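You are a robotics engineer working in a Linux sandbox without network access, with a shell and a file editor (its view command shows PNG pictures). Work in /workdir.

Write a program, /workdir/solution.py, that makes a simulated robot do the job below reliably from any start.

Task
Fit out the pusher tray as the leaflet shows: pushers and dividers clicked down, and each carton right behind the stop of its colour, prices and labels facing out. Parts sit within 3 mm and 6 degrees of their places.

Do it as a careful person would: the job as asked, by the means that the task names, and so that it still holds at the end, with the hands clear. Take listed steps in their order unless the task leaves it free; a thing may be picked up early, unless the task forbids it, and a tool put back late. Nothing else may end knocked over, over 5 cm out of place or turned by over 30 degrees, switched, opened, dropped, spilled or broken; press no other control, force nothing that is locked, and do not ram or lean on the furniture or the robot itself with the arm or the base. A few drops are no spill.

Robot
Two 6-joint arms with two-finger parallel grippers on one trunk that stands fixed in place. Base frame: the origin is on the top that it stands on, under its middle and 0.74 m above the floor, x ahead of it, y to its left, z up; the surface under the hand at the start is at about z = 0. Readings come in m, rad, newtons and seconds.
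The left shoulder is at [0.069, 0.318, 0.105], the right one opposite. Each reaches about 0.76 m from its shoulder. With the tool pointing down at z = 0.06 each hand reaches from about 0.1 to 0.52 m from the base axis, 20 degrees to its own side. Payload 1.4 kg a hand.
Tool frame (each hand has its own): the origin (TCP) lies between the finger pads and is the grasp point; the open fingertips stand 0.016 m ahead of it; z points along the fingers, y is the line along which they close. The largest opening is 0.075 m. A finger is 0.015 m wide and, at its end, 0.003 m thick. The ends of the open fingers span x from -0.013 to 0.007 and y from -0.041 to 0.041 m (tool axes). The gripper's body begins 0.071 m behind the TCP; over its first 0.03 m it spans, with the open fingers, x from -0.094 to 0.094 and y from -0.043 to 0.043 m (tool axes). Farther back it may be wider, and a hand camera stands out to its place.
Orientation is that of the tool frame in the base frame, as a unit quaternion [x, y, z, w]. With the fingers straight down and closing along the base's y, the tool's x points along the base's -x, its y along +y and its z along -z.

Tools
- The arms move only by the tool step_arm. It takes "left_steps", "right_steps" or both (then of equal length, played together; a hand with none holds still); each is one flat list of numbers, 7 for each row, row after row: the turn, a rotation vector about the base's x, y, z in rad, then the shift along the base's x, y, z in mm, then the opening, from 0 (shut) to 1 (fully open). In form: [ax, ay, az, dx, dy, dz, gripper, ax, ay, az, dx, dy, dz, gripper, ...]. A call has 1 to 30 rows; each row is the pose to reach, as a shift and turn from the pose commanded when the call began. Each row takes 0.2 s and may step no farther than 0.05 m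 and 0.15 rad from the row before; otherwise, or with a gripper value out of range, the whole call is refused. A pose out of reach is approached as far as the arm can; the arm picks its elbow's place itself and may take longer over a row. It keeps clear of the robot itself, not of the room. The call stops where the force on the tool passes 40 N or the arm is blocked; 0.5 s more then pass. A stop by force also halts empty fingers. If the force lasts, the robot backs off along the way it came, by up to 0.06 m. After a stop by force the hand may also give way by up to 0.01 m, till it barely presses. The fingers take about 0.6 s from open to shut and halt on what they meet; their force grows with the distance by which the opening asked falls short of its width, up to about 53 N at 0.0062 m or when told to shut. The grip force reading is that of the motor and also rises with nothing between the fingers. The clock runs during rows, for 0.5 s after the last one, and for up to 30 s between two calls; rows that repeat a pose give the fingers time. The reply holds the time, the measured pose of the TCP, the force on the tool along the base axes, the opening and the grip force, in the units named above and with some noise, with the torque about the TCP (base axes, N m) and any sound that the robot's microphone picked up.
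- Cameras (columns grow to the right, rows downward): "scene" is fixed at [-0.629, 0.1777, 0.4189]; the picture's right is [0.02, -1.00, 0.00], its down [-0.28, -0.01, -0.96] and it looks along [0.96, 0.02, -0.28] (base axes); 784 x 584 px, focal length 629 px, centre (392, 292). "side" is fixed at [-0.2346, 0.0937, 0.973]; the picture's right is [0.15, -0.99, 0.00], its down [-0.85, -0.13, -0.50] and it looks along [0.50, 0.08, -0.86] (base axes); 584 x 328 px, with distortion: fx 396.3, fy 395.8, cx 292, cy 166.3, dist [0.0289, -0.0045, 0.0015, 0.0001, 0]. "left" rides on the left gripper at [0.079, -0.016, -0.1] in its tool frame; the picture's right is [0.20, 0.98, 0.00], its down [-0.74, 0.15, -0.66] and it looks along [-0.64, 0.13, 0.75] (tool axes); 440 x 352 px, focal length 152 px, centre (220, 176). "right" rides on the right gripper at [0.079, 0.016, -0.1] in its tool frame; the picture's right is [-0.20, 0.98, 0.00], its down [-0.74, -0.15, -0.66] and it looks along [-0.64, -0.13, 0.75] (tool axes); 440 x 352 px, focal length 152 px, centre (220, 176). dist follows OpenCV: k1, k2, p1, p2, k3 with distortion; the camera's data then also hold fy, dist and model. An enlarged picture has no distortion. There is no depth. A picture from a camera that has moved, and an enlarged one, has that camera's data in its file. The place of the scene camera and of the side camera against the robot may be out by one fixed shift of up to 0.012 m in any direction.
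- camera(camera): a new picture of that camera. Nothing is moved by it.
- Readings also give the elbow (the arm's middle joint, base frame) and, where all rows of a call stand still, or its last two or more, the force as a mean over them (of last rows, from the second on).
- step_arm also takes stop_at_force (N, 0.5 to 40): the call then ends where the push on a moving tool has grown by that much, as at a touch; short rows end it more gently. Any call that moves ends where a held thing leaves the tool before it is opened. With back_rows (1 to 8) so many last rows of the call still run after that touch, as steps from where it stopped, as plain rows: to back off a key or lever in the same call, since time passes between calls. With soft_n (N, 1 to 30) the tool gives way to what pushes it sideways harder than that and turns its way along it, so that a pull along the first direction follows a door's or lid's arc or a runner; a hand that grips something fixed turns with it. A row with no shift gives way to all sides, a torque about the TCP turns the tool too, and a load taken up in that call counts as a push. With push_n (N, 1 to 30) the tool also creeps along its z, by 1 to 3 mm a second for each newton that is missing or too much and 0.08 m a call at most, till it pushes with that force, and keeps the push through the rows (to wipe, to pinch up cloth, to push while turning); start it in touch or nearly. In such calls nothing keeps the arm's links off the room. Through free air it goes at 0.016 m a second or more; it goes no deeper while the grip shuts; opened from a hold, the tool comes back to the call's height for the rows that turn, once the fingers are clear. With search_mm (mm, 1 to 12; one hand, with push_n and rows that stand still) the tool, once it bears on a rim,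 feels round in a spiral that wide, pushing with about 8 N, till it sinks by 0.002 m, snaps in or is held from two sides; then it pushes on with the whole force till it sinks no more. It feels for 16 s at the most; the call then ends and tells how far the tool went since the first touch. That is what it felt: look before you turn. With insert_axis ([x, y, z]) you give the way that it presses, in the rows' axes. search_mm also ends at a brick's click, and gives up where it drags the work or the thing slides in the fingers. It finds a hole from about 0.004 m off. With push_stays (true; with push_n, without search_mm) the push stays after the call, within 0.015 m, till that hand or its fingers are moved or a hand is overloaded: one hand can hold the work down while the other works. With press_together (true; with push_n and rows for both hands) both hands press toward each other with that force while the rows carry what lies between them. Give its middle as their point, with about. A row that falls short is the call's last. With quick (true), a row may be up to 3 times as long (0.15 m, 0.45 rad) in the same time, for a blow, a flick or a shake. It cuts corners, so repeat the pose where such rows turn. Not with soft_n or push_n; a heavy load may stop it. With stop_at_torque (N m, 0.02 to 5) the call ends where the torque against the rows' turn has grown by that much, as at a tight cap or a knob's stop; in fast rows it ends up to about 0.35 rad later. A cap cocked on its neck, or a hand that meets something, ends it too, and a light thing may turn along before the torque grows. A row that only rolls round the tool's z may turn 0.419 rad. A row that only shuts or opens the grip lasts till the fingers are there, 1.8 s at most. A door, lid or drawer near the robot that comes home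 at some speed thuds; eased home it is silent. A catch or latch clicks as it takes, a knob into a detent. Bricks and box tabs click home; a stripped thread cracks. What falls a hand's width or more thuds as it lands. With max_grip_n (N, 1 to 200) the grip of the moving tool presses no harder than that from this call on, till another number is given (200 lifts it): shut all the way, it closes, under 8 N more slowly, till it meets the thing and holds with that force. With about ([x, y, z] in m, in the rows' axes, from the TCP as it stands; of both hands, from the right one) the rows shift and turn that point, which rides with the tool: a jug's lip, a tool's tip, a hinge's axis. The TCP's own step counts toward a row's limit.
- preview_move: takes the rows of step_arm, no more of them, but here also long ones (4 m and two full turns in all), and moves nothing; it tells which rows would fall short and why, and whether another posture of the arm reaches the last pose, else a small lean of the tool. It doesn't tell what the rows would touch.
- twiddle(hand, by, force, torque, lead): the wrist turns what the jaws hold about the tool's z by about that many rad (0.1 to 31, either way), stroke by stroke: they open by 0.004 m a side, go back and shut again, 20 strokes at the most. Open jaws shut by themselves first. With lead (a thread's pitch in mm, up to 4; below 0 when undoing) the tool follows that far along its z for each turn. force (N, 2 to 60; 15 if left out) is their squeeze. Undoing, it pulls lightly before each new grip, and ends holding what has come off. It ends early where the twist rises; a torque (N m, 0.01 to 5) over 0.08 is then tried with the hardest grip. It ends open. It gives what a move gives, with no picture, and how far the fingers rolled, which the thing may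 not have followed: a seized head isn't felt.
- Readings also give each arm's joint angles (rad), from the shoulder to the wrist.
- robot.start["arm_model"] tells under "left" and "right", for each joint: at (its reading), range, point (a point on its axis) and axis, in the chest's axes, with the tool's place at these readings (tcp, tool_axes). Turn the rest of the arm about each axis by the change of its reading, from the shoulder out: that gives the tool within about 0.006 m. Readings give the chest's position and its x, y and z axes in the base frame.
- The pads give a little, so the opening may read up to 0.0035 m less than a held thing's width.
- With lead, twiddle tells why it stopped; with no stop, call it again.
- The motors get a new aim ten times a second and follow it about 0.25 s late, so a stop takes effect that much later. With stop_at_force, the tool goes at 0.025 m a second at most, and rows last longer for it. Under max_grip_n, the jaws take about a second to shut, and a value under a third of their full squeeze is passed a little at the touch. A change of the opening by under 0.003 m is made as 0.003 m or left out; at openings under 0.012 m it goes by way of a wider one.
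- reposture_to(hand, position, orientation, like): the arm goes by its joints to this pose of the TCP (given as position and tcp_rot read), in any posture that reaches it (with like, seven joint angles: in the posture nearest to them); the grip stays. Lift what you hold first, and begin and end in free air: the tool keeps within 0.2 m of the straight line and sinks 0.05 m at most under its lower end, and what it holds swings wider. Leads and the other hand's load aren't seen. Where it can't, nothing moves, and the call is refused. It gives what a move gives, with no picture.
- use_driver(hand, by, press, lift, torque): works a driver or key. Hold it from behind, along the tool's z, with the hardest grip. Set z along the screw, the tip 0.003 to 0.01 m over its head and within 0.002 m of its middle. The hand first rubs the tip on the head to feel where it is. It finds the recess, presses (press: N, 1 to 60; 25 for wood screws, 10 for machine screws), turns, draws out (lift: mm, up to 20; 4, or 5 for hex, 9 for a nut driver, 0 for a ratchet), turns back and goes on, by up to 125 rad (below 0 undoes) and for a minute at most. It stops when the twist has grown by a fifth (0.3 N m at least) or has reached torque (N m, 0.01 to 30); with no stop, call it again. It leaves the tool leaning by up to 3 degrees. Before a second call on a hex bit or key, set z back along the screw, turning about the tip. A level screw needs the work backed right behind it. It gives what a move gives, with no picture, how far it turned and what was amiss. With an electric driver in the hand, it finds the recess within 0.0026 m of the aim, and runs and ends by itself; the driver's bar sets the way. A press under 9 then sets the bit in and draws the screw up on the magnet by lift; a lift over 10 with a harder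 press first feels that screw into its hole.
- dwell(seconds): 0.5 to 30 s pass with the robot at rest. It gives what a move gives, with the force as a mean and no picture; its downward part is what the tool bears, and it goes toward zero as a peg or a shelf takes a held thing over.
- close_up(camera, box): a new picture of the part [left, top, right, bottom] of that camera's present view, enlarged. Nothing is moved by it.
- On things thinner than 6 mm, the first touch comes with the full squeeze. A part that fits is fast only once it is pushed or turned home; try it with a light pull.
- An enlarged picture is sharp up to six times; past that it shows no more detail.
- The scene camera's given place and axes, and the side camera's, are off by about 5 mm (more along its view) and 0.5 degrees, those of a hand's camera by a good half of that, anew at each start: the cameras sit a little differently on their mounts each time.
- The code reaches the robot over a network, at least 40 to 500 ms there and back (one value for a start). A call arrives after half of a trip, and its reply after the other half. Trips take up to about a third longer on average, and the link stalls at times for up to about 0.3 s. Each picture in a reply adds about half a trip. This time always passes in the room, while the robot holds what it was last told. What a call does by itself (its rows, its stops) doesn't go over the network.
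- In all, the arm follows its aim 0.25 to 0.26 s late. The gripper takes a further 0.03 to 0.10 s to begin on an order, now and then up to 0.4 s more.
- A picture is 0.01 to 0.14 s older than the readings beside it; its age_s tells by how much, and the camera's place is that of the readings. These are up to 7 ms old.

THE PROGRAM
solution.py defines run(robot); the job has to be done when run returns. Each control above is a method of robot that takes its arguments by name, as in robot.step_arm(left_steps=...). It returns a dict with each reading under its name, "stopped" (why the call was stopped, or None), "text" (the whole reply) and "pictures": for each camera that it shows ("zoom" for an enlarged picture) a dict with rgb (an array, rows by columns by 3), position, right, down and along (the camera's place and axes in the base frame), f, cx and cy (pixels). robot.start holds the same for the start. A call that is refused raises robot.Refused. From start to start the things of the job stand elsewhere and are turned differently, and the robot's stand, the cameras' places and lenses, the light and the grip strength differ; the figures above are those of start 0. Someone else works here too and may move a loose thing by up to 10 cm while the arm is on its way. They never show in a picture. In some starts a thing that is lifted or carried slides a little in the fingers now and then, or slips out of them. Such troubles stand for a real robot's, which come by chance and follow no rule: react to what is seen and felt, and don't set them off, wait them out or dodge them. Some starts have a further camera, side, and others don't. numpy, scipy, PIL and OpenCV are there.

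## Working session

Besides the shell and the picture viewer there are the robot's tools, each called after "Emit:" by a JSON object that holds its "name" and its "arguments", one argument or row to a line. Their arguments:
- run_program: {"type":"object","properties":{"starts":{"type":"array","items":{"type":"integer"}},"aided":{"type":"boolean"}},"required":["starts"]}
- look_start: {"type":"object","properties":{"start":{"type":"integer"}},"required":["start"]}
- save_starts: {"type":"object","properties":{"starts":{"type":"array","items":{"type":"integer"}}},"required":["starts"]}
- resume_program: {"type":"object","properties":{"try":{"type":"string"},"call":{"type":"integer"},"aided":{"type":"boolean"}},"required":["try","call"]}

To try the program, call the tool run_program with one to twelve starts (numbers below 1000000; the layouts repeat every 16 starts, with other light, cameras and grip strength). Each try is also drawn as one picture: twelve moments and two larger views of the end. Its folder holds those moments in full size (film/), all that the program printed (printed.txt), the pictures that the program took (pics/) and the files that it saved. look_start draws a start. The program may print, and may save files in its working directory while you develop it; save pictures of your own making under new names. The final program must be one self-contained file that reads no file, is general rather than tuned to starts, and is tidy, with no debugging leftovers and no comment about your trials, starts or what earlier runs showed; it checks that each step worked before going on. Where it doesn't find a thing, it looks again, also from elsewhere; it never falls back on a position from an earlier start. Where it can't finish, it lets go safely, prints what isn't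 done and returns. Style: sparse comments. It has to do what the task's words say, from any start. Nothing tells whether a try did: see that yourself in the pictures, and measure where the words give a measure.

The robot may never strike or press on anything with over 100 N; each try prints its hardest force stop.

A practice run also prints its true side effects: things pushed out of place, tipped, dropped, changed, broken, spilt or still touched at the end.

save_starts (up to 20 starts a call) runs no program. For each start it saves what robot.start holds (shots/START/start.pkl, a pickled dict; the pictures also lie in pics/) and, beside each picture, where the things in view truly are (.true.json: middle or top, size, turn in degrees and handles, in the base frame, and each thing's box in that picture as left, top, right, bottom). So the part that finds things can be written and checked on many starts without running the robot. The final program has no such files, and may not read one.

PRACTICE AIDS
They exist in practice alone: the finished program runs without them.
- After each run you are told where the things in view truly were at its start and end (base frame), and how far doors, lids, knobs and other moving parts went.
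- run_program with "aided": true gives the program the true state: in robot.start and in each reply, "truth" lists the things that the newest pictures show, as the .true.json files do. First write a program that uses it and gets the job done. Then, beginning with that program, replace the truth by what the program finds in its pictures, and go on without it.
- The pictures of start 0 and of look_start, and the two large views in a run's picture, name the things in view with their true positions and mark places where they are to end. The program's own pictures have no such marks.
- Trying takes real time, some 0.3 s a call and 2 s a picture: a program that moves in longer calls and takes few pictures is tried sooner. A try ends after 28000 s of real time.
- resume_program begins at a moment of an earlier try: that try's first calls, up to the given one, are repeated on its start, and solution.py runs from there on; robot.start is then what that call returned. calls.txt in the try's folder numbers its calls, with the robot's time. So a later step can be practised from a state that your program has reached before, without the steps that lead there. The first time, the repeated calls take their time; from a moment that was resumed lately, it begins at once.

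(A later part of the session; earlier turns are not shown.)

Emit:
{"name": "run_program", "arguments": {
  "starts": [83,86,90,92,94,99,102,108,87],
  "aided": true
}}

```text
start 83: the program ran to its end; ended at 851 s after 391 calls; force stops 0; side effects: divider is still touched; picture: runs/029_start83/film.png
truly, at the start (base frame, m): shelf tray middle [0.383, 0.105, 0.013], turned -132.0 degrees; red lane stop middle [0.388, 0.372, 0.034], turned -155.0 degrees; hot spice carton middle [0.079, -0.127, 0.048], turned -107.0 degrees; green lane stop middle [0.529, 0.439, 0.034], turned -155.0 degrees; stew spice carton middle [0.187, 0.146, 0.048], turned -110.0 degrees; blue lane stop middle [0.458, 0.405, 0.034], turned -155.0 degrees; fish spice carton middle [0.089, 0.106, 0.048], turned -164.0 degrees; pusher track middle [0.516, 0.018, 0.017], turned 120.0 degrees; pusher track middle [0.143, -0.071, 0.017], turned -137.0 degrees; pusher track middle [0.293, -0.263, 0.017], turned -115.0 degrees; shelf divider middle [0.544, 0.163, 0.026], turned -135.0 degrees; shelf divider middle [0.56, 0.21, 0.005], turned 43.0 degrees; shelf divider middle [0.656, 0.19, 0.026], turned -136.0 degrees; shelf divider middle [0.661, 0.313, 0.026], turned -146.0 degrees; pusher paddle middle [0.33, -0.28, 0.033], slid to 0.0002 (shut 0.0, open 0.114); stop holder middle [0.458, 0.405, 0.012], turned -155.0 degrees
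truly, at the end (base frame, m): shelf tray middle [0.383, 0.105, 0.013], turned -132.0 degrees; red lane stop middle [0.388, 0.372, 0.034], turned -155.0 degrees; hot spice carton middle [0.079, -0.127, 0.048], turned -107.0 degrees; green lane stop middle [0.529, 0.439, 0.034], turned -155.0 degrees; stew spice carton middle [0.187, 0.146, 0.048], turned -110.0 degrees; blue lane stop middle [0.458, 0.405, 0.034], turned -155.0 degrees; fish spice carton middle [0.089, 0.106, 0.048], turned -164.0 degrees; pusher track middle [0.516, 0.018, 0.017], turned 120.0 degrees; pusher track middle [0.143, -0.071, 0.017], turned -137.0 degrees; pusher track middle [0.293, -0.263, 0.017], turned -115.0 degrees; shelf divider middle [0.446, 0.17, 0.038], turned -132.0 degrees; shelf divider middle [0.56, 0.21, 0.005], turned 43.0 degrees; shelf divider middle [0.656, 0.19, 0.026], turned -136.0 degrees; shelf divider middle [0.661, 0.313, 0.026], turned -146.0 degrees; pusher paddle middle [0.48, -0.002, 0.033], slid to 0.0002 (shut 0.0, open 0.114); stop holder middle [0.458, 0.405, 0.012], turned -155.0 degrees
truly, parts that move: pusher paddle slides from 0 (shut) to 114 (open) mm: 0.2 at the start, 0.2 to 0.2 on the way, 0.2 at the end

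start 86: the program ran to its end; ended at 598 s after 299 calls; force stops 0; side effects: divider is still touched; picture: runs/029_start86/film.png
truly, at the start (base frame, m): shelf tray middle [0.387, 0.143, 0.013], turned -130.0 degrees; red lane stop middle [0.453, 0.352, 0.034], turned -115.0 degrees; hot spice carton middle [0.105, 0.051, 0.048], turned -167.0 degrees; green lane stop middle [0.521, 0.493, 0.034], turned -115.0 degrees; stew spice carton middle [0.215, 0.22, 0.048], turned -116.0 degrees; blue lane stop middle [0.487, 0.423, 0.034], turned -115.0 degrees; fish spice carton middle [0.144, 0.12, 0.048], turned -148.0 degrees; pusher track middle [0.511, 0.028, 0.017], turned 127.0 degrees; pusher track middle [0.184, -0.056, 0.017], turned -164.0 degrees; pusher track middle [0.274, 0.018, 0.017], turned -143.0 degrees; shelf divider middle [0.554, 0.207, 0.026], turned -148.0 degrees; shelf divider middle [0.621, 0.249, 0.026], turned -136.0 degrees; shelf divider middle [0.63, 0.291, 0.026], turned -134.0 degrees; shelf divider middle [0.693, 0.359, 0.026], turned -110.0 degrees; stop holder middle [0.487, 0.423, 0.012], turned -115.0 degrees; pusher paddle middle [0.196, -0.096, 0.033], slid to 0.0002 (shut 0.0, open 0.114)
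truly, at the end (base frame, m): shelf tray middle [0.387, 0.143, 0.013], turned -130.0 degrees; red lane stop middle [0.453, 0.352, 0.034], turned -115.0 degrees; hot spice carton middle [0.105, 0.051, 0.048], turned -167.0 degrees; green lane stop middle [0.521, 0.493, 0.034], turned -115.0 degrees; stew spice carton middle [0.215, 0.22, 0.048], turned -116.0 degrees; blue lane stop middle [0.487, 0.423, 0.034], turned -115.0 degrees; fish spice carton middle [0.144, 0.12, 0.048], turned -148.0 degrees; pusher track middle [0.511, 0.028, 0.017], turned 127.0 degrees; pusher track middle [0.184, -0.056, 0.017], turned -164.0 degrees; pusher track middle [0.274, 0.018, 0.017], turned -143.0 degrees; shelf divider middle [0.375, 0.124, 0.038], turned -130.0 degrees; shelf divider middle [0.621, 0.249, 0.026], turned -136.0 degrees; shelf divider middle [0.63, 0.291, 0.026], turned -134.0 degrees; shelf divider middle [0.693, 0.359, 0.026], turned -110.0 degrees; pusher paddle middle [0.299, -0.015, 0.033], slid to 0.0002 (shut 0.0, open 0.114); pusher paddle middle [0.478, 0.004, 0.033], slid to 0.0002 (shut 0.0, open 0.114)
truly, parts that move: pusher paddle slides from 0 (shut) to 114 (open) mm: 0.2 at the start, 0.2 to 0.2 on the way, 0.2 at the end

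start 90: the program ran to its end; ended at 691 s after 310 calls; force stops 0; side effects: divider is still touched; picture: runs/029_start90/film.png
truly, at the start (base frame, m): shelf tray middle [0.24, 0.121, 0.013], turned -137.0 degrees; red lane stop middle [0.352, 0.313, 0.034], turned -125.0 degrees; hot spice carton middle [-0.111, -0.014, 0.048], turned -123.0 degrees; green lane stop middle [0.441, 0.441, 0.034], turned -125.0 degrees; stew spice carton middle [0.029, 0.14, 0.048], turned 117.0 degrees; blue lane stop middle [0.396, 0.377, 0.034], turned -125.0 degrees; fish spice carton middle [0.01, -0.121, 0.048], turned -138.0 degrees; pusher track middle [0.136, -0.018, 0.017], turned 50.0 degrees; pusher track middle [-0.167, -0.114, 0.017], turned -110.0 degrees; pusher track middle [0.312, -0.018, 0.017], turned 140.0 degrees; shelf divider middle [0.359, 0.196, 0.026], turned -135.0 degrees; shelf divider middle [0.449, 0.211, 0.026], turned -134.0 degrees; shelf divider middle [0.474, 0.233, 0.026], turned -135.0 degrees; shelf divider middle [0.545, 0.305, 0.026], turned -150.0 degrees; stop holder middle [0.396, 0.377, 0.012], turned -125.0 degrees; pusher paddle middle [0.285, -0.049, 0.033], slid to 0.0002 (shut 0.0, open 0.114)
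truly, at the end (base frame, m): shelf tray middle [0.24, 0.12, 0.013], turned -136.0 degrees; red lane stop middle [0.352, 0.313, 0.034], turned -125.0 degrees; hot spice carton middle [-0.111, -0.014, 0.048], turned -123.0 degrees; green lane stop middle [0.441, 0.441, 0.034], turned -125.0 degrees; stew spice carton middle [0.029, 0.14, 0.048], turned 117.0 degrees; blue lane stop middle [0.396, 0.377, 0.034], turned -125.0 degrees; fish spice carton middle [0.01, -0.121, 0.048], turned -138.0 degrees; pusher track middle [0.136, -0.018, 0.017], turned 50.0 degrees; pusher track middle [-0.167, -0.114, 0.017], turned -110.0 degrees; pusher track middle [0.312, -0.018, 0.017], turned 140.0 degrees; shelf divider middle [0.177, 0.056, 0.038], turned -136.0 degrees; shelf divider middle [0.449, 0.211, 0.026], turned -134.0 degrees; shelf divider middle [0.474, 0.233, 0.026], turned -135.0 degrees; shelf divider middle [0.545, 0.305, 0.026], turned -150.0 degrees; pusher paddle middle [0.104, 0.008, 0.033], slid to 0.0002 (shut 0.0, open 0.114); pusher paddle middle [0.285, -0.049, 0.033], slid to 0.0002 (shut 0.0, open 0.114)
truly, parts that move: pusher paddle slides from 0 (shut) to 114 (open) mm: 0.2 at the start, 0.2 to 0.2 on the way, 0.2 at the end

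start 92: the program ran to its end; ended at 1348 s after 542 calls; force stops 0; side effects: divider is still touched; picture: runs/029_start92/film.png
truly, at the start (base frame, m): shelf tray middle [0.41, 0.135, 0.013], turned -131.0 degrees; red lane stop middle [0.378, 0.43, 0.034], turned -158.0 degrees; hot spice carton middle [0.209, -0.043, 0.048], turned -150.0 degrees; green lane stop middle [0.522, 0.489, 0.034], turned -158.0 degrees; stew spice carton middle [0.243, 0.045, 0.048], turned 0.0 degrees; blue lane stop middle [0.45, 0.46, 0.034], turned -158.0 degrees; fish spice carton middle [0.111, 0.084, 0.048], turned -140.0 degrees; pusher track middle [0.238, 0.211, 0.017], turned -40.0 degrees; pusher track middle [0.35, -0.084, 0.017], turned -159.0 degrees; pusher track middle [0.306, -0.215, 0.017], turned 56.0 degrees; shelf divider middle [0.562, 0.214, 0.005], turned -136.0 degrees; shelf divider middle [0.615, 0.233, 0.026], turned -135.0 degrees; shelf divider middle [0.621, 0.299, 0.026], turned -146.0 degrees; shelf divider middle [0.662, 0.415, 0.026], turned -141.0 degrees; pusher paddle middle [0.272, -0.192, 0.033], slid to 0.0002 (shut 0.0, open 0.114); pusher paddle middle [0.365, -0.123, 0.033], slid to 0.0002 (shut 0.0, open 0.114)
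truly, at the end (base frame, m): shelf tray middle [0.409, 0.135, 0.013], turned -131.0 degrees; red lane stop middle [0.378, 0.43, 0.034], turned -158.0 degrees; hot spice carton middle [0.209, -0.043, 0.048], turned -150.0 degrees; green lane stop middle [0.522, 0.489, 0.034], turned -158.0 degrees; stew spice carton middle [0.243, 0.045, 0.048], turned 0.0 degrees; blue lane stop middle [0.45, 0.46, 0.034], turned -158.0 degrees; fish spice carton middle [0.111, 0.084, 0.048], turned -140.0 degrees; pusher track middle [0.238, 0.211, 0.017], turned -40.0 degrees; pusher track middle [0.35, -0.084, 0.017], turned -159.0 degrees; pusher track middle [0.306, -0.215, 0.017], turned 56.0 degrees; shelf divider middle [0.562, 0.214, 0.005], turned -136.0 degrees; shelf divider middle [0.437, 0.161, 0.038], turned -131.0 degrees; shelf divider middle [0.621, 0.299, 0.026], turned -146.0 degrees; shelf divider middle [0.662, 0.415, 0.026], turned -141.0 degrees; pusher paddle middle [0.265, 0.242, 0.033], slid to 0.0002 (shut 0.0, open 0.114); stop holder middle [0.45, 0.46, 0.012], turned -158.0 degrees
truly, parts that move: pusher paddle slides from 0 (shut) to 114 (open) mm: 0.2 at the start, 0.2 to 0.2 on the way, 0.2 at the end

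start 94: the program ran to its end; ended at 1901 s after 728 calls; force stops 0; side effects: divider is still touched; picture: runs/029_start94/film.png
truly, at the start (base frame, m): shelf tray middle [0.444, 0.207, 0.013], turned -139.0 degrees; red lane stop middle [0.396, 0.375, 0.034], turned -130.0 degrees; hot spice carton middle [0.06, 0.076, 0.048], turned -131.0 degrees; green lane stop middle [0.497, 0.494, 0.034], turned -130.0 degrees; stew spice carton middle [0.282, 0.143, 0.048], turned -117.0 degrees; blue lane stop middle [0.446, 0.435, 0.034], turned -130.0 degrees; fish spice carton middle [0.233, 0.03, 0.048], turned -123.0 degrees; pusher track middle [0.376, 0.048, 0.017], turned 54.0 degrees; pusher track middle [0.344, -0.04, 0.017], turned -127.0 degrees; pusher track middle [0.231, -0.187, 0.017], turned -95.0 degrees; shelf divider middle [0.618, 0.239, 0.026], turned -132.0 degrees; shelf divider middle [0.642, 0.279, 0.026], turned -136.0 degrees; shelf divider middle [0.619, 0.367, 0.026], turned -133.0 degrees; shelf divider middle [0.767, 0.327, 0.026], turned -104.0 degrees; stop holder middle [0.446, 0.435, 0.012], turned -130.0 degrees; pusher paddle middle [0.272, -0.19, 0.033], slid to 0.0002 (shut 0.0, open 0.114)
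truly, at the end (base frame, m): shelf tray middle [0.443, 0.208, 0.013], turned -138.0 degrees; red lane stop middle [0.395, 0.376, 0.034], turned -130.0 degrees; hot spice carton middle [0.06, 0.076, 0.048], turned -131.0 degrees; green lane stop middle [0.497, 0.494, 0.034], turned -130.0 degrees; stew spice carton middle [0.282, 0.143, 0.048], turned -117.0 degrees; blue lane stop middle [0.446, 0.435, 0.034], turned -130.0 degrees; fish spice carton middle [0.233, 0.03, 0.048], turned -123.0 degrees; pusher track middle [0.376, 0.048, 0.017], turned 54.0 degrees; pusher track middle [0.344, -0.04, 0.017], turned -127.0 degrees; pusher track middle [0.231, -0.187, 0.017], turned -95.0 degrees; shelf divider middle [0.514, 0.264, 0.049], turned -139.0 degrees; shelf divider middle [0.642, 0.279, 0.026], turned -136.0 degrees; shelf divider middle [0.619, 0.367, 0.026], turned -133.0 degrees; shelf divider middle [0.767, 0.327, 0.026], turned -104.0 degrees; stop holder middle [0.446, 0.435, 0.012], turned -130.0 degrees; pusher paddle middle [0.343, 0.073, 0.033], slid to 0.0002 (shut 0.0, open 0.114)
truly, parts that move: pusher paddle slides from 0 (shut) to 114 (open) mm: 0.2 at the start, 0.2 to 0.2 on the way, 0.2 at the end

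start 99: the program ran to its end; ended at 1846 s after 644 calls; force stops 0; side effects: pusher is still touched; pusher paddle is still touched; picture: runs/029_start99/film.png
truly, at the start (base frame, m): shelf tray middle [0.383, 0.105, 0.013], turned -132.0 degrees; red lane stop middle [0.388, 0.372, 0.034], turned -155.0 degrees; hot spice carton middle [0.079, -0.127, 0.048], turned -107.0 degrees; green lane stop middle [0.529, 0.439, 0.034], turned -155.0 degrees; stew spice carton middle [0.187, 0.146, 0.048], turned -110.0 degrees; blue lane stop middle [0.458, 0.405, 0.034], turned -155.0 degrees; fish spice carton middle [0.089, 0.106, 0.048], turned -164.0 degrees; pusher track middle [0.516, 0.018, 0.017], turned 120.0 degrees; pusher track middle [0.143, -0.071, 0.017], turned -137.0 degrees; pusher track middle [0.293, -0.263, 0.017], turned -115.0 degrees; shelf divider middle [0.544, 0.163, 0.026], turned -135.0 degrees; shelf divider middle [0.56, 0.21, 0.005], turned 43.0 degrees; shelf divider middle [0.656, 0.19, 0.026], turned -136.0 degrees; shelf divider middle [0.661, 0.313, 0.026], turned -146.0 degrees; pusher paddle middle [0.33, -0.28, 0.033], slid to 0.0002 (shut 0.0, open 0.114); stop holder middle [0.458, 0.405, 0.012], turned -155.0 degrees
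truly, at the end (base frame, m): shelf tray middle [0.383, 0.105, 0.013], turned -132.0 degrees; red lane stop middle [0.388, 0.372, 0.034], turned -155.0 degrees; hot spice carton middle [0.079, -0.127, 0.048], turned -107.0 degrees; green lane stop middle [0.529, 0.439, 0.034], turned -155.0 degrees; stew spice carton middle [0.187, 0.146, 0.048], turned -110.0 degrees; blue lane stop middle [0.458, 0.405, 0.034], turned -155.0 degrees; fish spice carton middle [0.089, 0.106, 0.048], turned -164.0 degrees; pusher track middle [0.516, 0.018, 0.017], turned 120.0 degrees; pusher track middle [0.38, 0.119, 0.044], turned -132.0 degrees; pusher track middle [0.293, -0.263, 0.017], turned -115.0 degrees; shelf divider middle [0.544, 0.163, 0.026], turned -135.0 degrees; shelf divider middle [0.56, 0.21, 0.005], turned 43.0 degrees; shelf divider middle [0.656, 0.19, 0.026], turned -136.0 degrees; shelf divider middle [0.661, 0.313, 0.026], turned -146.0 degrees; pusher paddle middle [0.48, -0.002, 0.033], slid to 0.0002 (shut 0.0, open 0.114); pusher paddle middle [0.326, 0.168, 0.059], slid to 0.114 (shut 0.0, open 0.114)
truly, parts that move: pusher paddle slides from 0 (shut) to 114 (open) mm: 0.2 at the start, 0.2 to 114 on the way, 114 at the end

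start 102: the program ran to its end; ended at 1777 s after 585 calls; force stops 0; side effects: pusher is still touched; pusher paddle is still touched; picture: runs/029_start102/film.png
truly, at the start (base frame, m): shelf tray middle [0.387, 0.143, 0.013], turned -130.0 degrees; red lane stop middle [0.453, 0.352, 0.034], turned -115.0 degrees; hot spice carton middle [0.105, 0.051, 0.048], turned -167.0 degrees; green lane stop middle [0.521, 0.493, 0.034], turned -115.0 degrees; stew spice carton middle [0.215, 0.22, 0.048], turned -116.0 degrees; blue lane stop middle [0.487, 0.423, 0.034], turned -115.0 degrees; fish spice carton middle [0.144, 0.12, 0.048], turned -148.0 degrees; pusher track middle [0.511, 0.028, 0.017], turned 127.0 degrees; pusher track middle [0.184, -0.056, 0.017], turned -164.0 degrees; pusher track middle [0.274, 0.018, 0.017], turned -143.0 degrees; shelf divider middle [0.554, 0.207, 0.026], turned -148.0 degrees; shelf divider middle [0.621, 0.249, 0.026], turned -136.0 degrees; shelf divider middle [0.63, 0.291, 0.026], turned -134.0 degrees; shelf divider middle [0.693, 0.359, 0.026], turned -110.0 degrees; stop holder middle [0.487, 0.423, 0.012], turned -115.0 degrees; pusher paddle middle [0.196, -0.096, 0.033], slid to 0.0002 (shut 0.0, open 0.114)
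truly, at the end (base frame, m): shelf tray middle [0.387, 0.143, 0.013], turned -130.0 degrees; red lane stop middle [0.453, 0.352, 0.034], turned -115.0 degrees; hot spice carton middle [0.105, 0.051, 0.048], turned -167.0 degrees; stew spice carton middle [0.215, 0.22, 0.048], turned -116.0 degrees; blue lane stop middle [0.487, 0.423, 0.034], turned -115.0 degrees; fish spice carton middle [0.144, 0.12, 0.048], turned -148.0 degrees; pusher track middle [0.511, 0.028, 0.017], turned 127.0 degrees; pusher track middle [0.416, 0.2, 0.042], turned -130.0 degrees; pusher track middle [0.274, 0.018, 0.017], turned -143.0 degrees; shelf divider middle [0.554, 0.207, 0.026], turned -148.0 degrees; shelf divider middle [0.621, 0.249, 0.026], turned -136.0 degrees; shelf divider middle [0.63, 0.291, 0.026], turned -134.0 degrees; shelf divider middle [0.693, 0.359, 0.026], turned -110.0 degrees; pusher paddle middle [0.362, 0.247, 0.059], slid to 0.114 (shut 0.0, open 0.114); pusher paddle middle [0.478, 0.004, 0.033], slid to 0.0002 (shut 0.0, open 0.114); pusher paddle middle [0.299, -0.015, 0.033], slid to 0.0002 (shut 0.0, open 0.114)
truly, parts that move: pusher paddle slides from 0 (shut) to 114 (open) mm: 0.2 at the start, 0.2 to 114 on the way, 0.2 at the end

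start 108: the program ran to its end; ended at 1711 s after 625 calls; force stops 1, the hardest at 41 N; side effects: pusher is still touched; pusher paddle is still touched; picture: runs/029_start108/film.png
truly, at the start (base frame, m): shelf tray middle [0.41, 0.135, 0.013], turned -131.0 degrees; red lane stop middle [0.378, 0.43, 0.034], turned -158.0 degrees; hot spice carton middle [0.209, -0.043, 0.048], turned -150.0 degrees; green lane stop middle [0.522, 0.489, 0.034], turned -158.0 degrees; stew spice carton middle [0.243, 0.045, 0.048], turned 0.0 degrees; blue lane stop middle [0.45, 0.46, 0.034], turned -158.0 degrees; fish spice carton middle [0.111, 0.084, 0.048], turned -140.0 degrees; pusher track middle [0.238, 0.211, 0.017], turned -40.0 degrees; pusher track middle [0.35, -0.084, 0.017], turned -159.0 degrees; pusher track middle [0.306, -0.215, 0.017], turned 56.0 degrees; shelf divider middle [0.562, 0.214, 0.005], turned -136.0 degrees; shelf divider middle [0.615, 0.233, 0.026], turned -135.0 degrees; shelf divider middle [0.621, 0.299, 0.026], turned -146.0 degrees; shelf divider middle [0.662, 0.415, 0.026], turned -141.0 degrees; pusher paddle middle [0.272, -0.192, 0.033], slid to 0.0002 (shut 0.0, open 0.114); pusher paddle middle [0.365, -0.123, 0.033], slid to 0.0002 (shut 0.0, open 0.114)
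truly, at the end (base frame, m): shelf tray middle [0.41, 0.135, 0.013], turned -131.0 degrees; red lane stop middle [0.378, 0.43, 0.034], turned -158.0 degrees; hot spice carton middle [0.209, -0.043, 0.048], turned -150.0 degrees; green lane stop middle [0.522, 0.489, 0.034], turned -158.0 degrees; stew spice carton middle [0.243, 0.045, 0.048], turned 0.0 degrees; blue lane stop middle [0.45, 0.46, 0.034], turned -158.0 degrees; fish spice carton middle [0.111, 0.084, 0.048], turned -140.0 degrees; pusher track middle [0.368, 0.096, 0.049], turned -131.0 degrees; pusher track middle [0.35, -0.084, 0.017], turned -159.0 degrees; pusher track middle [0.306, -0.215, 0.017], turned 56.0 degrees; shelf divider middle [0.562, 0.214, 0.005], turned -136.0 degrees; shelf divider middle [0.615, 0.233, 0.026], turned -135.0 degrees; shelf divider middle [0.621, 0.299, 0.026], turned -146.0 degrees; shelf divider middle [0.662, 0.415, 0.026], turned -141.0 degrees; pusher paddle middle [0.313, 0.144, 0.062], slid to 0.114 (shut 0.0, open 0.114); pusher paddle middle [0.365, -0.123, 0.033], slid to 0.0002 (shut 0.0, open 0.114)
truly, parts that move: pusher paddle slides from 0 (shut) to 114 (open) mm: 0.2 at the start, 0.2 to 114 on the way, 0.2 at the end

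start 87: the program ran to its end; ended at 1762 s after 639 calls; force stops 0; side effects: pusher is still touched; pusher paddle is still touched; picture: runs/029_start87/film.png
truly, at the start (base frame, m): shelf tray middle [0.342, 0.104, 0.013], turned -93.0 degrees; red lane stop middle [0.18, 0.291, 0.034], turned -104.0 degrees; hot spice carton middle [0.239, -0.256, 0.048], turned -114.0 degrees; green lane stop middle [0.217, 0.442, 0.034], turned -104.0 degrees; stew spice carton middle [0.158, 0.014, 0.048], turned -125.0 degrees; blue lane stop middle [0.198, 0.366, 0.034], turned -104.0 degrees; fish spice carton middle [0.227, -0.147, 0.048], turned 7.0 degrees; pusher track middle [0.441, -0.056, 0.017], turned -83.0 degrees; pusher track middle [0.427, -0.143, 0.017], turned -80.0 degrees; pusher track middle [0.36, -0.262, 0.017], turned -50.0 degrees; shelf divider middle [0.363, 0.258, 0.026], turned -89.0 degrees; shelf divider middle [0.39, 0.312, 0.026], turned -91.0 degrees; shelf divider middle [0.479, 0.358, 0.026], turned -84.0 degrees; shelf divider middle [0.409, 0.436, 0.026], turned -77.0 degrees; pusher paddle middle [0.391, -0.236, 0.033], slid to 0.0002 (shut 0.0, open 0.114); pusher paddle middle [0.467, -0.135, 0.033], slid to 0.0002 (shut 0.0, open 0.114)
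truly, at the end (base frame, m): shelf tray middle [0.343, 0.104, 0.013], turned -93.0 degrees; red lane stop middle [0.18, 0.291, 0.034], turned -104.0 degrees; hot spice carton middle [0.239, -0.256, 0.048], turned -114.0 degrees; green lane stop middle [0.217, 0.442, 0.034], turned -104.0 degrees; stew spice carton middle [0.158, 0.014, 0.048], turned -125.0 degrees; blue lane stop middle [0.198, 0.366, 0.034], turned -104.0 degrees; fish spice carton middle [0.227, -0.147, 0.048], turned 7.0 degrees; pusher track middle [0.441, -0.056, 0.017], turned -83.0 degrees; pusher track middle [0.327, 0.049, 0.045], turned -92.0 degrees; pusher track middle [0.36, -0.262, 0.017], turned -50.0 degrees; shelf divider middle [0.363, 0.258, 0.026], turned -89.0 degrees; shelf divider middle [0.39, 0.312, 0.026], turned -91.0 degrees; shelf divider middle [0.479, 0.358, 0.026], turned -84.0 degrees; shelf divider middle [0.409, 0.436, 0.026], turned -77.0 degrees; pusher paddle middle [0.482, -0.051, 0.033], slid to 0.0002 (shut 0.0, open 0.114); stop holder middle [0.198, 0.366, 0.012], turned -104.0 degrees
truly, parts that move: pusher paddle slides from 0 (shut) to 114 (open) mm: 0.2 at the start, 0.2 to 114 on the way, 0.2 at the end
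```

```bash
cd /workdir; for s in 83 86 90 92 94 99 102 108 87; do echo == $s; grep -m1 TRIAL runs/029_start$s/log.txt | cut -c1-120; grep 'RESULT\|TROUBLE' runs/029_start$s/log.txt | sed 's/RESULT //; s/set()//' | cut -c10-130; done
```

```text
== 83
 464 c180 TRIAL vC [-0.4 -1.8  0.1] grip [ -0.4 -27.3  38.4]
 vC [-0.4 -1.8  0.1] h 3.0 ends [2.3 2.9] true 0.04 1  55 s
 vB [-0.4 -1.8  0.1] h 3.4 ends [2.9 4.4] true 0.04 1  37 s
 vA [-0.4 -1.8  0.1] h 8.1 ends [ 5.9 13.4] true 0.045 2  18 s
 vD [-0.4 -1.8  0.1] h 4.6 ends [4.2 3. ] true 0.039 1  52 s
 vC [-0.5  1.6 -0. ] h 8.5 ends [ 6.3 12.3] true 0.045 3  48 s
 vA [-0.5  1.6 -0. ] h 12.6 ends [12.2 15.4] true 0.048 0  32 s
 vB [-0.5  1.6 -0. ] h 7.3 ends [ 5.8 11.9] true 0.044 3  70 s
 vD [-0.5  1.6 -0. ] h 5.4 ends [5.5 5.1] true 0.039 1  66 s
 vC [ 0.2 -0.   0. ] h 4.8 ends [5.1 4.8] true 0.039 1  61 s
 vB [ 0.2 -0.   0. ] h 7.3 ends [ 5.  13.5] true 0.043 4  68 s
 vD [ 0.2 -0.   0. ] h 7.0 ends [7.9 4.8] true 0.04 1  63 s
 vA [ 0.2 -0.   0. ] h 4.9 ends [4.8 6.7] true 0.039 0  32 s
 vC [ 0.1 -0.3  0.1] h 4.7 ends [5.4 4.5] true 0.039 1  68 s
 vD [ 0.1 -0.3  0.1] h 7.3 ends [ 5.2 14.6] true 0.044 4  44 s
 vB [ 0.1 -0.3  0.1] h 4.4 ends [5.3 3.7] true 0.038 0 {'snap'} 59 s
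== 86
 390 c170 TRIAL vC [ 0.2 -1.3  0.1] grip [ 0.4 -4.8 40. ]
 vC [ 0.2 -1.3  0.1] h 2.5 ends [2.6 3. ] true 0.04 0  36 s
 vB [ 0.2 -1.3  0.1] h 1.6 ends [2.1 1.8] true 0.039 0  26 s
 vD [ 0.2 -1.3  0.1] h 2.7 ends [3.5 2. ] true 0.04 1  49 s
 vA [ 0.2 -1.3  0.1] h 7.5 ends [6.2 9. ] true 0.045 1  18 s
 vD [ 0.6  1.8 -0.2] h 2.6 ends [4.4 0.1] true 0.04 1  55 s
 vC [ 0.6  1.8 -0.2] h 4.4 ends [4.4 7.3] true 0.042 1  56 s
 vA [ 0.6  1.8 -0.2] h 7.0 ends [ 3.8 10.9] true 0.045 3  16 s
 vB [ 0.6  1.8 -0.2] h 2.0 ends [2.4 1.4] true 0.039 0  49 s
 vB [-0.7 -0.9 -0.1] h 1.9 ends [2.1 2.4] true 0.04 1  45 s
 vD [-0.7 -0.9 -0.1] h 2.4 ends [3.7 1. ] true 0.04 1  37 s
 vC [-0.7 -0.9 -0.1] h 1.3 ends [1.5 0.6] true 0.038 0 {'snap'} 38 s
== 90
 545 c201 TRIAL vD [-0.3  0.7  0. ] grip [-0.6 -2.3 39.4]
 vD [-0.3  0.7  0. ] h 2.8 ends [3.5 2.5] true 0.039 1  42 s
 vB [-0.3  0.7  0. ] h 3.5 ends [2.9 4.7] true 0.039 0  37 s
 vC [-0.3  0.7  0. ] h 3.8 ends [3.2 4.8] true 0.039 1  40 s
 vA [-0.3  0.7  0. ] h 4.0 ends [3.9 4.3] true 0.039 1  16 s
 vD [ 0.4  1.4 -0. ] h 10.1 ends [ 8.7 13.7] true 0.046 2  51 s
 vA [ 0.4  1.4 -0. ] h 4.5 ends [3.5 5.3] true 0.039 1  26 s
 vB [ 0.4  1.4 -0. ] h 4.3 ends [4.2 4.8] true 0.039 1  55 s
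 vC [ 0.4  1.4 -0. ] h 5.6 ends [3.3 8.6] true 0.041 2  41 s
 vD [-0.7  1.3  0. ] h 4.1 ends [3.  4.3] true 0.038 0 {'snap'} 49 s
== 92
 503 c176 TRIAL vA [ 0.2 -1.7 -0.1] grip [ -0.4 -29.1  35.6]
 vA [ 0.2 -1.7 -0.1] h 2.4 ends [2.7 2.3] true 0.039 0  20 s
 vB [ 0.2 -1.7 -0.1] h 3.2 ends [3.1 4.4] true 0.041 1  29 s
 vC [ 0.2 -1.7 -0.1] h 1.8 ends [2.2 2.1] true 0.039 1  33 s
 vD [ 0.2 -1.7 -0.1] h 1.8 ends [2.1 1.8] true 0.039 1  61 s
 vB [-0.9 -2.   0.1] h 1.8 ends [3.2 1.4] true 0.039 0  44 s
 vC [-0.9 -2.   0.1] h 1.8 ends [1.9 2.4] true 0.039 1  31 s
 vA [-0.9 -2.   0.1] h 1.7 ends [1.8 3.5] true 0.04 1  28 s
 vD [-0.9 -2.   0.1] h 3.3 ends [4.3 1.5] true 0.039 1  38 s
 vC [-0.6 -0.  -0. ] h 2.3 ends [2.7 1.3] true 0.039 1  42 s
 vD [-0.6 -0.  -0. ] h 9.7 ends [ 9.2 12.5] true 0.047 1  47 s
 vB [-0.6 -0.  -0. ] h 2.7 ends [3.5 2.6] true 0.039 1  55 s
 vA [-0.6 -0.  -0. ] h 11.2 ends [11.1 13.9] true 0.048 0  32 s
 vB [ 0.4 -0.7 -0.2] h 3.4 ends [3.6 3.9] true 0.039 1  36 s
 vA [ 0.4 -0.7 -0.2] h 3.3 ends [3.3 3.6] true 0.039 0  18 s
 vC [ 0.4 -0.7 -0.2] h 3.4 ends [3.2 3.5] true 0.039 1  46 s
 vD [ 0.4 -0.7 -0.2] h 3.6 ends [4.  2.7] true 0.039 1  51 s
 vA [0.6 2.  0.1] h 8.9 ends [ 7.  14.6] true 0.046 2  17 s
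 vC [0.6 2.  0.1] h 7.4 ends [6.2 9.2] true 0.044 2  49 s
 vB [0.6 2.  0.1] h 3.2 ends [4.2 1.9] true 0.039 1  54 s
 vD [0.6 2.  0.1] h 7.1 ends [ 4.1 11.2] true 0.044 3  55 s
 vC [-0.5  1.5  0.2] h 7.1 ends [ 4.9 12.6] true 0.045 3  46 s
 vA [-0.5  1.5  0.2] h 6.7 ends [ 3.9 13.8] true 0.044 3  40 s
 vD [-0.5  1.5  0.2] h 7.5 ends [7.5 8.3] true 0.043 1  43 s
 vB [-0.5  1.5  0.2] h 3.4 ends [4.3 3.5] true 0.039 1  36 s
 vC [0.9 0.3 0.1] h 4.0 ends [4.3 3.6] true 0.04 1  44 s
 vD [0.9 0.3 0.1] h 4.4 ends [5.1 3.6] true 0.039 1  67 s
 vA [0.9 0.3 0.1] h 5.8 ends [4.5 8. ] true 0.042 3  28 s
 vB [0.9 0.3 0.1] h 6.7 ends [ 5.  11.4] true 0.043 4  70 s
 vA [-1.  -1.6  0. ] h 4.9 ends [5.  5.5] true 0.039 1  29 s
 vD [-1.  -1.6  0. ] h 4.3 ends [5. 2.] true 0.038 0 {'snap'} 67 s
== 94
 537 c188 TRIAL vD [-0.5  1.2  0.1] grip [-0.2 -5.5 39.4]
 TROUBLE something is in the way of the left hand
 vD [-0.5  1.2  0.1] h 2.1 ends [3.5 1.2] true 0.04 1  50 s
 vB [-0.5  1.2  0.1] h 1.4 ends [3.8 0.2] true 0.04 1  46 s
 vC [-0.5  1.2  0.1] h 4.4 ends [4.3 4.5] true 0.042 0  54 s
 vA [-0.5  1.2  0.1] h 9.9 ends [10.7 10. ] true 0.048 0  26 s
 vB [-0.5  0.3  0.2] h 1.4 ends [1.8 1.8] true 0.039 0  39 s
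 vA [-0.5  0.3  0.2] h 10.0 ends [10.7 10. ] true 0.048 1  43 s
 vD [-0.5  0.3  0.2] h 1.8 ends [3.3 0.5] true 0.039 1  51 s
 vC [-0.5  0.3  0.2] h 14.7 ends [17.9 11.8] true 0.052 2  60 s
 vA [ 0.9 -0.   0.2] h 1.2 ends [1.6 1.7] true 0.039 1  29 s
 vC [ 0.9 -0.   0.2] h 7.9 ends [8.6 7.4] true 0.046 0  41 s
 vB [ 0.9 -0.   0.2] h 1.3 ends [3.5 0. ] true 0.04 1  58 s
 vD [ 0.9 -0.   0.2] h 1.4 ends [2.8 0.2] true 0.039 1  68 s
 vC [-0.1 -0.6  0. ] h 6.2 ends [3.9 1.9] true 0.041 1  54 s
 vB [-0.1 -0.6  0. ] h 1.4 ends [1.5 1.9] true 0.039 0  36 s
 vA [-0.1 -0.6  0. ] h 3.7 ends [3.5 3.8] true 0.042 1  23 s
 vD [-0.1 -0.6  0. ] h 3.2 ends [3.7 2.5] true 0.041 1  29 s
 vB [-0.3  0.5 -0.2] h 2.3 ends [4.2 1. ] true 0.04 1  32 s
 vD [-0.3  0.5 -0.2] h 1.3 ends [3.  0.1] true 0.039 1  35 s
 vC [-0.3  0.5 -0.2] h 3.9 ends [7.8 0.1] true 0.042 2  55 s
 vA [-0.3  0.5 -0.2] h 9.4 ends [ 9.7 13.2] true 0.048 1  40 s
 vB [ 0.  -0.   0.1] h 2.7 ends [3.7 0.1] true 0.04 1  21 s
 vA [ 0.  -0.   0.1] h 2.0 ends [2.1 2.3] true 0.04 0  25 s
 vC [ 0.  -0.   0.1] h 3.3 ends [2.4 3.2] true 0.041 1  39 s
 vD [ 0.  -0.   0.1] h 1.6 ends [1.3 1.5] true 0.039 1  32 s
 vC [ 0.1 -1.4  0.2] h 1.7 ends [2.2 0.7] true 0.039 1  54 s
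 vB [ 0.1 -1.4  0.2] h 1.3 ends [2.5 0.7] true 0.04 1  25 s
 vD [ 0.1 -1.4  0.2] h 2.4 ends [4.3 1.2] true 0.041 1  58 s
 vA [ 0.1 -1.4  0.2] h 2.5 ends [1.8 2.6] true 0.04 0  18 s
 vB [ 0.7 -0.5 -0. ] h 2.5 ends [2.4 2.5] true 0.04 0  34 s
 vD [ 0.7 -0.5 -0. ] h 1.8 ends [2.3 0.4] true 0.039 1  86 s
 vA [ 0.7 -0.5 -0. ] h 1.0 ends [0.9 1.9] true 0.039 1  19 s
 vC [ 0.7 -0.5 -0. ] h 2.3 ends [3.4 1.9] true 0.041 2  58 s
 vA [-0.5 -0.3  0.2] h 1.5 ends [0.9 2.3] true 0.04 1  19 s
 vD [-0.5 -0.3  0.2] h 3.3 ends [4.6 2.1] true 0.041 1  38 s
 vC [-0.5 -0.3  0.2] h 2.1 ends [1.9 2.3] true 0.04 1  47 s
 vB [-0.5 -0.3  0.2] h 2.5 ends [4.8 0.8] true 0.041 1  55 s
 vA [-0.6  0.2  0.2] h 9.8 ends [10.  10.6] true 0.048 1  19 s
 vB [-0.6  0.2  0.2] h 2.4 ends [ 5.7 -0.2] true 0.041 2  66 s
 vC [-0.6  0.2  0.2] h 1.4 ends [2.7 1.1] true 0.04 1  66 s
 vD [-0.6  0.2  0.2] h 1.9 ends [ 3.3 -0.6] true 0.04 1  70 s
 vA [-0.5  1.2 -0.1] h 6.0 ends [4.3 8.7] true 0.044 1  53 s
 vC [-0.5  1.2 -0.1] h 2.7 ends [2.8 1.5] true 0.041 0  47 s
 vD [-0.5  1.2 -0.1] h 1.8 ends [ 3.8 -0.2] true 0.04 1  36 s
 vB [-0.5  1.2 -0.1] h 2.2 ends [ 6.2 -0.3] true 0.041 2  50 s
== 99
 432 c167 TRIAL vA [0.  0.3 0. ] grip [-1.  65.2 30. ]
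 vA [0.  0.3 0. ] h 3.0 ends [2.5 3.4] true 0.031 1  46 s
 vD [0.  0.3 0. ] h 23.1 ends [ 9.  12.3] true 0.039 0  53 s
 vB [0.  0.3 0. ] h 3.2 ends [9.5 2.5] true 0.034 3  50 s
 vC [0.  0.3 0. ] h 3.7 ends [11.3  3.3] true 0.036 4  54 s
 vB [ 0.1 -0.9  0. ] h 3.4 ends [11.8  2.4] true 0.036 4  27 s
 vD [ 0.1 -0.9  0. ] h 2.8 ends [8.8 2.1] true 0.034 3  43 s
 vC [ 0.1 -0.9  0. ] h 1.5 ends [1.8 1.9] true 0.03 1  62 s
 vA [ 0.1 -0.9  0. ] h 10.9 ends [ 8.4 11.6] true 0.039 0  24 s
 vB [ 0.2  1.7 -0.1] h 3.3 ends [8.3 2.8] true 0.034 3  30 s
 vC [ 0.2  1.7 -0.1] h 6.5 ends [4.2 7.6] true 0.034 1  61 s
 vA [ 0.2  1.7 -0.1] h 10.7 ends [ 9.1 11.5] true 0.039 0  31 s
 vD [ 0.2  1.7 -0.1] h 11.1 ends [10.2 11.5] true 0.039 0  34 s
 vB [-0.5 -0.6  0.2] h 3.0 ends [11.4  2.2] true 0.035 4  32 s
 vC [-0.5 -0.6  0.2] h 2.4 ends [2.3 2.4] true 0.031 1  45 s
 vA [-0.5 -0.6  0.2] h 2.8 ends [4.2 3. ] true 0.032 1  30 s
 vD [-0.5 -0.6  0.2] h 2.3 ends [12.1  2. ] true 0.036 4  53 s
 vD [ 0.5 -1.8 -0.1] h 2.1 ends [7.  1.7] true 0.036 5  50 s
 vC [ 0.5 -1.8 -0.1] h 2.7 ends [6.  2.2] true 0.038 6  32 s
 vB [ 0.5 -1.8 -0.1] h 2.8 ends [9.4 2. ] true 0.039 7  44 s
 vA [ 0.5 -1.8 -0.1] h 10.0 ends [ 7.9 10.7] true 0.042 3  18 s
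 vD [ 0.8 -0.3  0.1] h 7.4 ends [8.9 7.8] true 0.04 3  48 s
 vC [ 0.8 -0.3  0.1] h 4.8 ends [9.  4.4] true 0.037 5  53 s
 vB [ 0.8 -0.3  0.1] h 6.2 ends [11.4  5.1] true 0.037 5  60 s
 vA [ 0.8 -0.3  0.1] h 13.5 ends [14.  14.8] true 0.042 1  24 s
 vA [ 0.3  0.  -0.2] h 13.4 ends [14.9 12.9] true 0.041 1  24 s
 vB [ 0.3  0.  -0.2] h 12.2 ends [16.2 11.7] true 0.041 1  75 s
 vC [ 0.3  0.  -0.2] h 15.1 ends [16.1 15.4] true 0.043 1  70 s
 vD [ 0.3  0.  -0.2] h 10.9 ends [15.6  9.4] true 0.04 2  53 s
 vB [-0.5 -1.6 -0.2] h 14.9 ends [16.1 15.9] true 0.043 0  80 s
 vC [-0.5 -1.6 -0.2] h 17.8 ends [16.  20.1] true 0.045 1  84 s
 vD [-0.5 -1.6 -0.2] h 13.3 ends [14.2 13. ] true 0.042 1  83 s
 vA [-0.5 -1.6 -0.2] h 12.2 ends [13.8 12.6] true 0.042 1  59 s
 vD [-0.3  1.1  0.2] h 12.6 ends [14.  12.1] true 0.041 1  82 s
 vA [-0.3  1.1  0.2] h 12.6 ends [13.5 12.5] true 0.041 1  49 s
 vB [-0.3  1.1  0.2] h 13.8 ends [13.8 14.5] true 0.042 1  69 s
 vC [-0.3  1.1  0.2] h 16.9 ends [14.9 18.5] true 0.044 1  78 s
 vC [0.4 0.3 0.1] h 18.9 ends [15.2 21.2] true 0.046 2  80 s
 vA [0.4 0.3 0.1] h 14.2 ends [14.8 14.9] true 0.043 1  65 s
 vB [0.4 0.3 0.1] h 14.6 ends [15.1 15.6] true 0.043 1  109 s
 vD [0.4 0.3 0.1] h 13.1 ends [14.2 14.4] true 0.043 1  94 s
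== 102
 487 c172 TRIAL vD [-0.7  0.3  0.2] grip [-0.7 65.1 29.9]
 vD [-0.7  0.3  0.2] h 2.4 ends [9.9 1.6] true 0.035 4  68 s
 vC [-0.7  0.3  0.2] h 5.8 ends [13.9  5.4] true 0.039 4  64 s
 vA [-0.7  0.3  0.2] h 10.5 ends [ 9. 11.] true 0.039 0  28 s
 vB [-0.7  0.3  0.2] h 1.7 ends [8.2 1.6] true 0.034 4  40 s
 vA [-0.1  1.6  0. ] h 11.0 ends [ 9.3 11.1] true 0.04 0  27 s
 vB [-0.1  1.6  0. ] h 1.6 ends [7.2 1.5] true 0.034 3  41 s
 vC [-0.1  1.6  0. ] h 5.7 ends [8.5 6. ] true 0.037 2  63 s
 vD [-0.1  1.6  0. ] h 10.1 ends [ 7.7 10.9] true 0.039 1  69 s
 vD [-0.8 -0.6  0.1] h 10.9 ends [13.8 11.1] true 0.042 2  67 s
 vA [-0.8 -0.6  0.1] h 10.1 ends [ 8.1 10.9] true 0.039 0  44 s
 vC [-0.8 -0.6  0.1] h 8.3 ends [11.1  8.6] true 0.039 2  52 s
 vB [-0.8 -0.6  0.1] h 1.1 ends [8.8 1.3] true 0.034 4  65 s
 vB [0.8 2.  0.2] h 3.3 ends [8.6 2.8] true 0.035 3  50 s
 vC [0.8 2.  0.2] h 6.7 ends [12.5  6.2] true 0.039 3  42 s
 vD [0.8 2.  0.2] h 1.7 ends [7.  1.3] true 0.035 4  49 s
 vA [0.8 2.  0.2] h 10.6 ends [ 6.1 11.5] true 0.039 0  21 s
 vA [ 0.5  1.7 -0.2] h 10.3 ends [ 7.3 10.7] true 0.04 0  29 s
 vD [ 0.5  1.7 -0.2] h 1.4 ends [4.9 1.3] true 0.034 3  42 s
 vB [ 0.5  1.7 -0.2] h 1.2 ends [6.3 1.1] true 0.034 3  53 s
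 vC [ 0.5  1.7 -0.2] h 7.6 ends [13.4  7.2] true 0.039 3  62 s
 vC [-0.9  1.   0. ] h 3.0 ends [15.1 -0.1] true 0.038 6  70 s
 vA [-0.9  1.   0. ] h 12.6 ends [13.5 12.5] true 0.042 1  41 s
 vB [-0.9  1.   0. ] h 10.0 ends [13.9  9.6] true 0.041 2  79 s
 vD [-0.9  1.   0. ] h 9.8 ends [13.9  9. ] true 0.041 2  56 s
 vB [ 0. -0.  0.] h 9.8 ends [15.5 10.1] true 0.041 3  79 s
 vC [ 0. -0.  0.] h 11.2 ends [14.5  9.6] true 0.041 3  62 s
 vD [ 0. -0.  0.] h 7.9 ends [14.   7.6] true 0.04 3  64 s
 vA [ 0. -0.  0.] h 13.1 ends [14.1 13.2] true 0.042 1  33 s
 vD [-0.4 -1.7 -0.1] h 11.9 ends [13.6 13.2] true 0.042 1  81 s
 vC [-0.4 -1.7 -0.1] h 10.9 ends [15.  10.4] true 0.042 3  71 s
 vA [-0.4 -1.7 -0.1] h 13.5 ends [16.  13.6] true 0.043 1  32 s
 vB [-0.4 -1.7 -0.1] h 16.6 ends [17.  17.4] true 0.044 1  70 s
 vD [-0.7  0.4  0.1] h 11.9 ends [15.7 12.4] true 0.042 2  89 s
 vA [-0.7  0.4  0.1] h 15.7 ends [14.2 16. ] true 0.044 1  51 s
 vC [-0.7  0.4  0.1] h 16.1 ends [11.2 18.5] true 0.043 3  107 s
 vB [-0.7  0.4  0.1] h 10.5 ends [13.9 10.3] true 0.041 2  110 s
== 108
 448 c173 TRIAL vB [ 0.7  0.5 -0.2] grip [-1.  63.4 27.6]
 vB [ 0.7  0.5 -0.2] h 1.4 ends [1.2 2.4] true 0.03 1  59 s
 vC [ 0.7  0.5 -0.2] h 8.8 ends [11.9  9.4] true 0.04 2  48 s
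 vA [ 0.7  0.5 -0.2] h 1.9 ends [0.2 2.3] true 0.03 0  27 s
 vD [ 0.7  0.5 -0.2] h 2.7 ends [8.5 2.5] true 0.035 3  60 s
 vC [-0.8 -0.1  0.2] h 8.5 ends [13.4  8.6] true 0.04 3  49 s
 vA [-0.8 -0.1  0.2] h 9.6 ends [ 9.1 10.4] true 0.039 0  44 s
 vB [-0.8 -0.1  0.2] h 2.1 ends [9.4 2.3] true 0.035 3  35 s
 vD [-0.8 -0.1  0.2] h 3.3 ends [7.8 3.1] true 0.036 4  72 s
 vC [ 0.1  0.2 -0. ] h 10.1 ends [ 9.7 13. ] true 0.039 2  51 s
 vA [ 0.1  0.2 -0. ] h 7.7 ends [12.9  6.8] true 0.039 3  24 s
 vD [ 0.1  0.2 -0. ] h 8.1 ends [14.8  6.5] true 0.039 3  46 s
 vB [ 0.1  0.2 -0. ] h 11.4 ends [15.8 11.7] true 0.042 2  62 s
 vD [ 1.  -1.3 -0.1] h 14.9 ends [16.9 16.2] true 0.043 1  50 s
 vC [ 1.  -1.3 -0.1] h 19.7 ends [16.9 22.7] true 0.046 2  67 s
 vA [ 1.  -1.3 -0.1] h 14.4 ends [15.9 15.3] true 0.043 1  45 s
 vB [ 1.  -1.3 -0.1] h 15.4 ends [16.7 16.6] true 0.043 1  52 s
 vA [ 0.7 -1.7  0.1] h 15.0 ends [16.2 16.1] true 0.043 1  17 s
 vC [ 0.7 -1.7  0.1] h 19.2 ends [16.7 22. ] true 0.046 2  74 s
 vD [ 0.7 -1.7  0.1] h 12.4 ends [16.5 12. ] true 0.041 2  79 s
 vB [ 0.7 -1.7  0.1] h 14.7 ends [16.7 15.7] true 0.043 1  61 s
 vC [ 0.8 -0.5  0.1] h 15.9 ends [16.8 18. ] true 0.044 1  78 s
 vD [ 0.8 -0.5  0.1] h 10.7 ends [15.3 11. ] true 0.04 2  86 s
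 vB [ 0.8 -0.5  0.1] h 14.3 ends [15.4 14.3] true 0.043 1  71 s
 vA [ 0.8 -0.5  0.1] h 14.4 ends [16.2 15. ] true 0.043 1  30 s
 vB [ 0.1 -0.8  0.2] h 12.2 ends [15.8 13.9] true 0.042 2  93 s
 vD [ 0.1 -0.8  0.2] h 13.0 ends [15.7 14. ] true 0.042 2  45 s
 vA [ 0.1 -0.8  0.2] h 14.7 ends [14.9 14.7] true 0.043 1  53 s
 vC [ 0.1 -0.8  0.2] h 15.9 ends [16.3 17.6] true 0.044 2  91 s
 vB [-0.3 -1.4 -0.1] h 11.9 ends [15.1 13. ] true 0.041 2  95 s
 vD [-0.3 -1.4 -0.1] h 14.8 ends [15.5 16.1] true 0.043 1  90 s
 vC [-0.3 -1.4 -0.1] h 17.4 ends [16.1 20.5] true 0.045 2  79 s
 vA [-0.3 -1.4 -0.1] h 14.8 ends [15.9 17.8] true 0.044 1  76 s
 vB [ 0.9 -0.6 -0.2] h 11.1 ends [16.2 15.5] true 0.043 1  117 s
 TROUBLE the left arm did not get to the end of its move
 vD [ 0.9 -0.6 -0.2] h 16.2 ends [17.2 18.3] true 0.044 2  89 s
 vC [ 0.9 -0.6 -0.2] h 18.8 ends [17.  21.7] true 0.046 2  48 s
== 87
 434 c172 TRIAL vA [ 0.1  1.1 -0.2] grip [ 0.5 63.7 30.7]
 vA [ 0.1  1.1 -0.2] h 2.1 ends [1.7 1.9] true 0.03 1  36 s
 vD [ 0.1  1.1 -0.2] h 11.1 ends [ 9.8 11.8] true 0.039 1  71 s
 vB [ 0.1  1.1 -0.2] h 1.7 ends [2.8 1.9] true 0.031 1  26 s
 vC [ 0.1  1.1 -0.2] h 12.4 ends [12.9 13.6] true 0.042 0  55 s
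 vB [-0.6  0.2  0. ] h 1.6 ends [1.8 1.8] true 0.03 1  43 s
 vD [-0.6  0.2  0. ] h 11.0 ends [ 8.9 11.7] true 0.039 1  64 s
 vC [-0.6  0.2  0. ] h 6.3 ends [12.7  6.4] true 0.038 3  47 s
 vA [-0.6  0.2  0. ] h 1.5 ends [3.1 1.6] true 0.031 1  33 s
 vA [-0.4  1.7 -0.2] h 1.4 ends [1.7 1.6] true 0.03 1  28 s
 vB [-0.4  1.7 -0.2] h 13.7 ends [10.9 11.7] true 0.039 0  57 s
 vC [-0.4  1.7 -0.2] h 11.0 ends [11.8 12.1] true 0.04 1  60 s
 vD [-0.4  1.7 -0.2] h 1.6 ends [2.7 1.5] true 0.031 1  41 s
 vA [0.8 0.8 0. ] h 1.9 ends [1.4 2.1] true 0.03 1  40 s
 vD [0.8 0.8 0. ] h 10.8 ends [ 9.3 11.6] true 0.039 0  47 s
 vB [0.8 0.8 0. ] h 1.5 ends [1.6 1.8] true 0.03 1  26 s
 vC [0.8 0.8 0. ] h 8.6 ends [13.8  8.8] true 0.04 3  67 s
 vB [-0.9 -0.4 -0.2] h 2.0 ends [8.5 1.7] true 0.034 3  48 s
 vC [-0.9 -0.4 -0.2] h 5.8 ends [11.1  6.3] true 0.038 3  39 s
 vD [-0.9 -0.4 -0.2] h 1.5 ends [4.1 1.3] true 0.032 2  55 s
 vA [-0.9 -0.4 -0.2] h 2.3 ends [2.  2.8] true 0.031 1  53 s
 vA [-0.4  0.3  0.1] h 1.4 ends [1.2 1.5] true 0.03 1  34 s
 vC [-0.4  0.3  0.1] h 13.7 ends [14.5 14.6] true 0.043 1  64 s
 vD [-0.4  0.3  0.1] h 1.4 ends [2.1 1.3] true 0.031 1  66 s
 vB [-0.4  0.3  0.1] h 1.4 ends [1.1 1.7] true 0.03 1  45 s
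 vD [-0.3 -1.6 -0.2] h 2.3 ends [10.9  1.8] true 0.035 4  45 s
 vC [-0.3 -1.6 -0.2] h 15.6 ends [16.1 16.3] true 0.046 1  70 s
 vB [-0.3 -1.6 -0.2] h 2.4 ends [11.1 -0. ] true 0.034 3  52 s
 vA [-0.3 -1.6 -0.2] h 13.7 ends [14.8 14.3] true 0.043 2  48 s
 vA [-0.5  1.1  0.2] h 12.4 ends [14.6 12.3] true 0.042 2  37 s
 vB [-0.5  1.1  0.2] h 11.1 ends [14.7 10.9] true 0.041 2  73 s
 vD [-0.5  1.1  0.2] h 7.7 ends [14.7  6.8] true 0.04 3  44 s
 vC [-0.5  1.1  0.2] h 14.5 ends [15.3 15.7] true 0.043 1  64 s
 vB [-0.6  0.2 -0.2] h 9.9 ends [15.   9.7] true 0.041 2  91 s
 vC [-0.6  0.2 -0.2] h 15.7 ends [15.3 17.3] true 0.044 2  87 s
 vD [-0.6  0.2 -0.2] h 10.6 ends [15.2  9.6] true 0.041 3  89 s
 vA [-0.6  0.2 -0.2] h 14.5 ends [15.5 15. ] true 0.043 2  59 s
 vC [-0.2  0.1 -0.2] h 13.7 ends [15.2 15.1] true 0.043 1  85 s
 vB [-0.2  0.1 -0.2] h 10.8 ends [15.4 10.3] true 0.041 3  93 s
 vD [-0.2  0.1 -0.2] h 13.2 ends [15.8 13.4] true 0.043 2  60 s
 vA [-0.2  0.1 -0.2] h 15.1 ends [17.2 15.9] true 0.044 2  33 s
```

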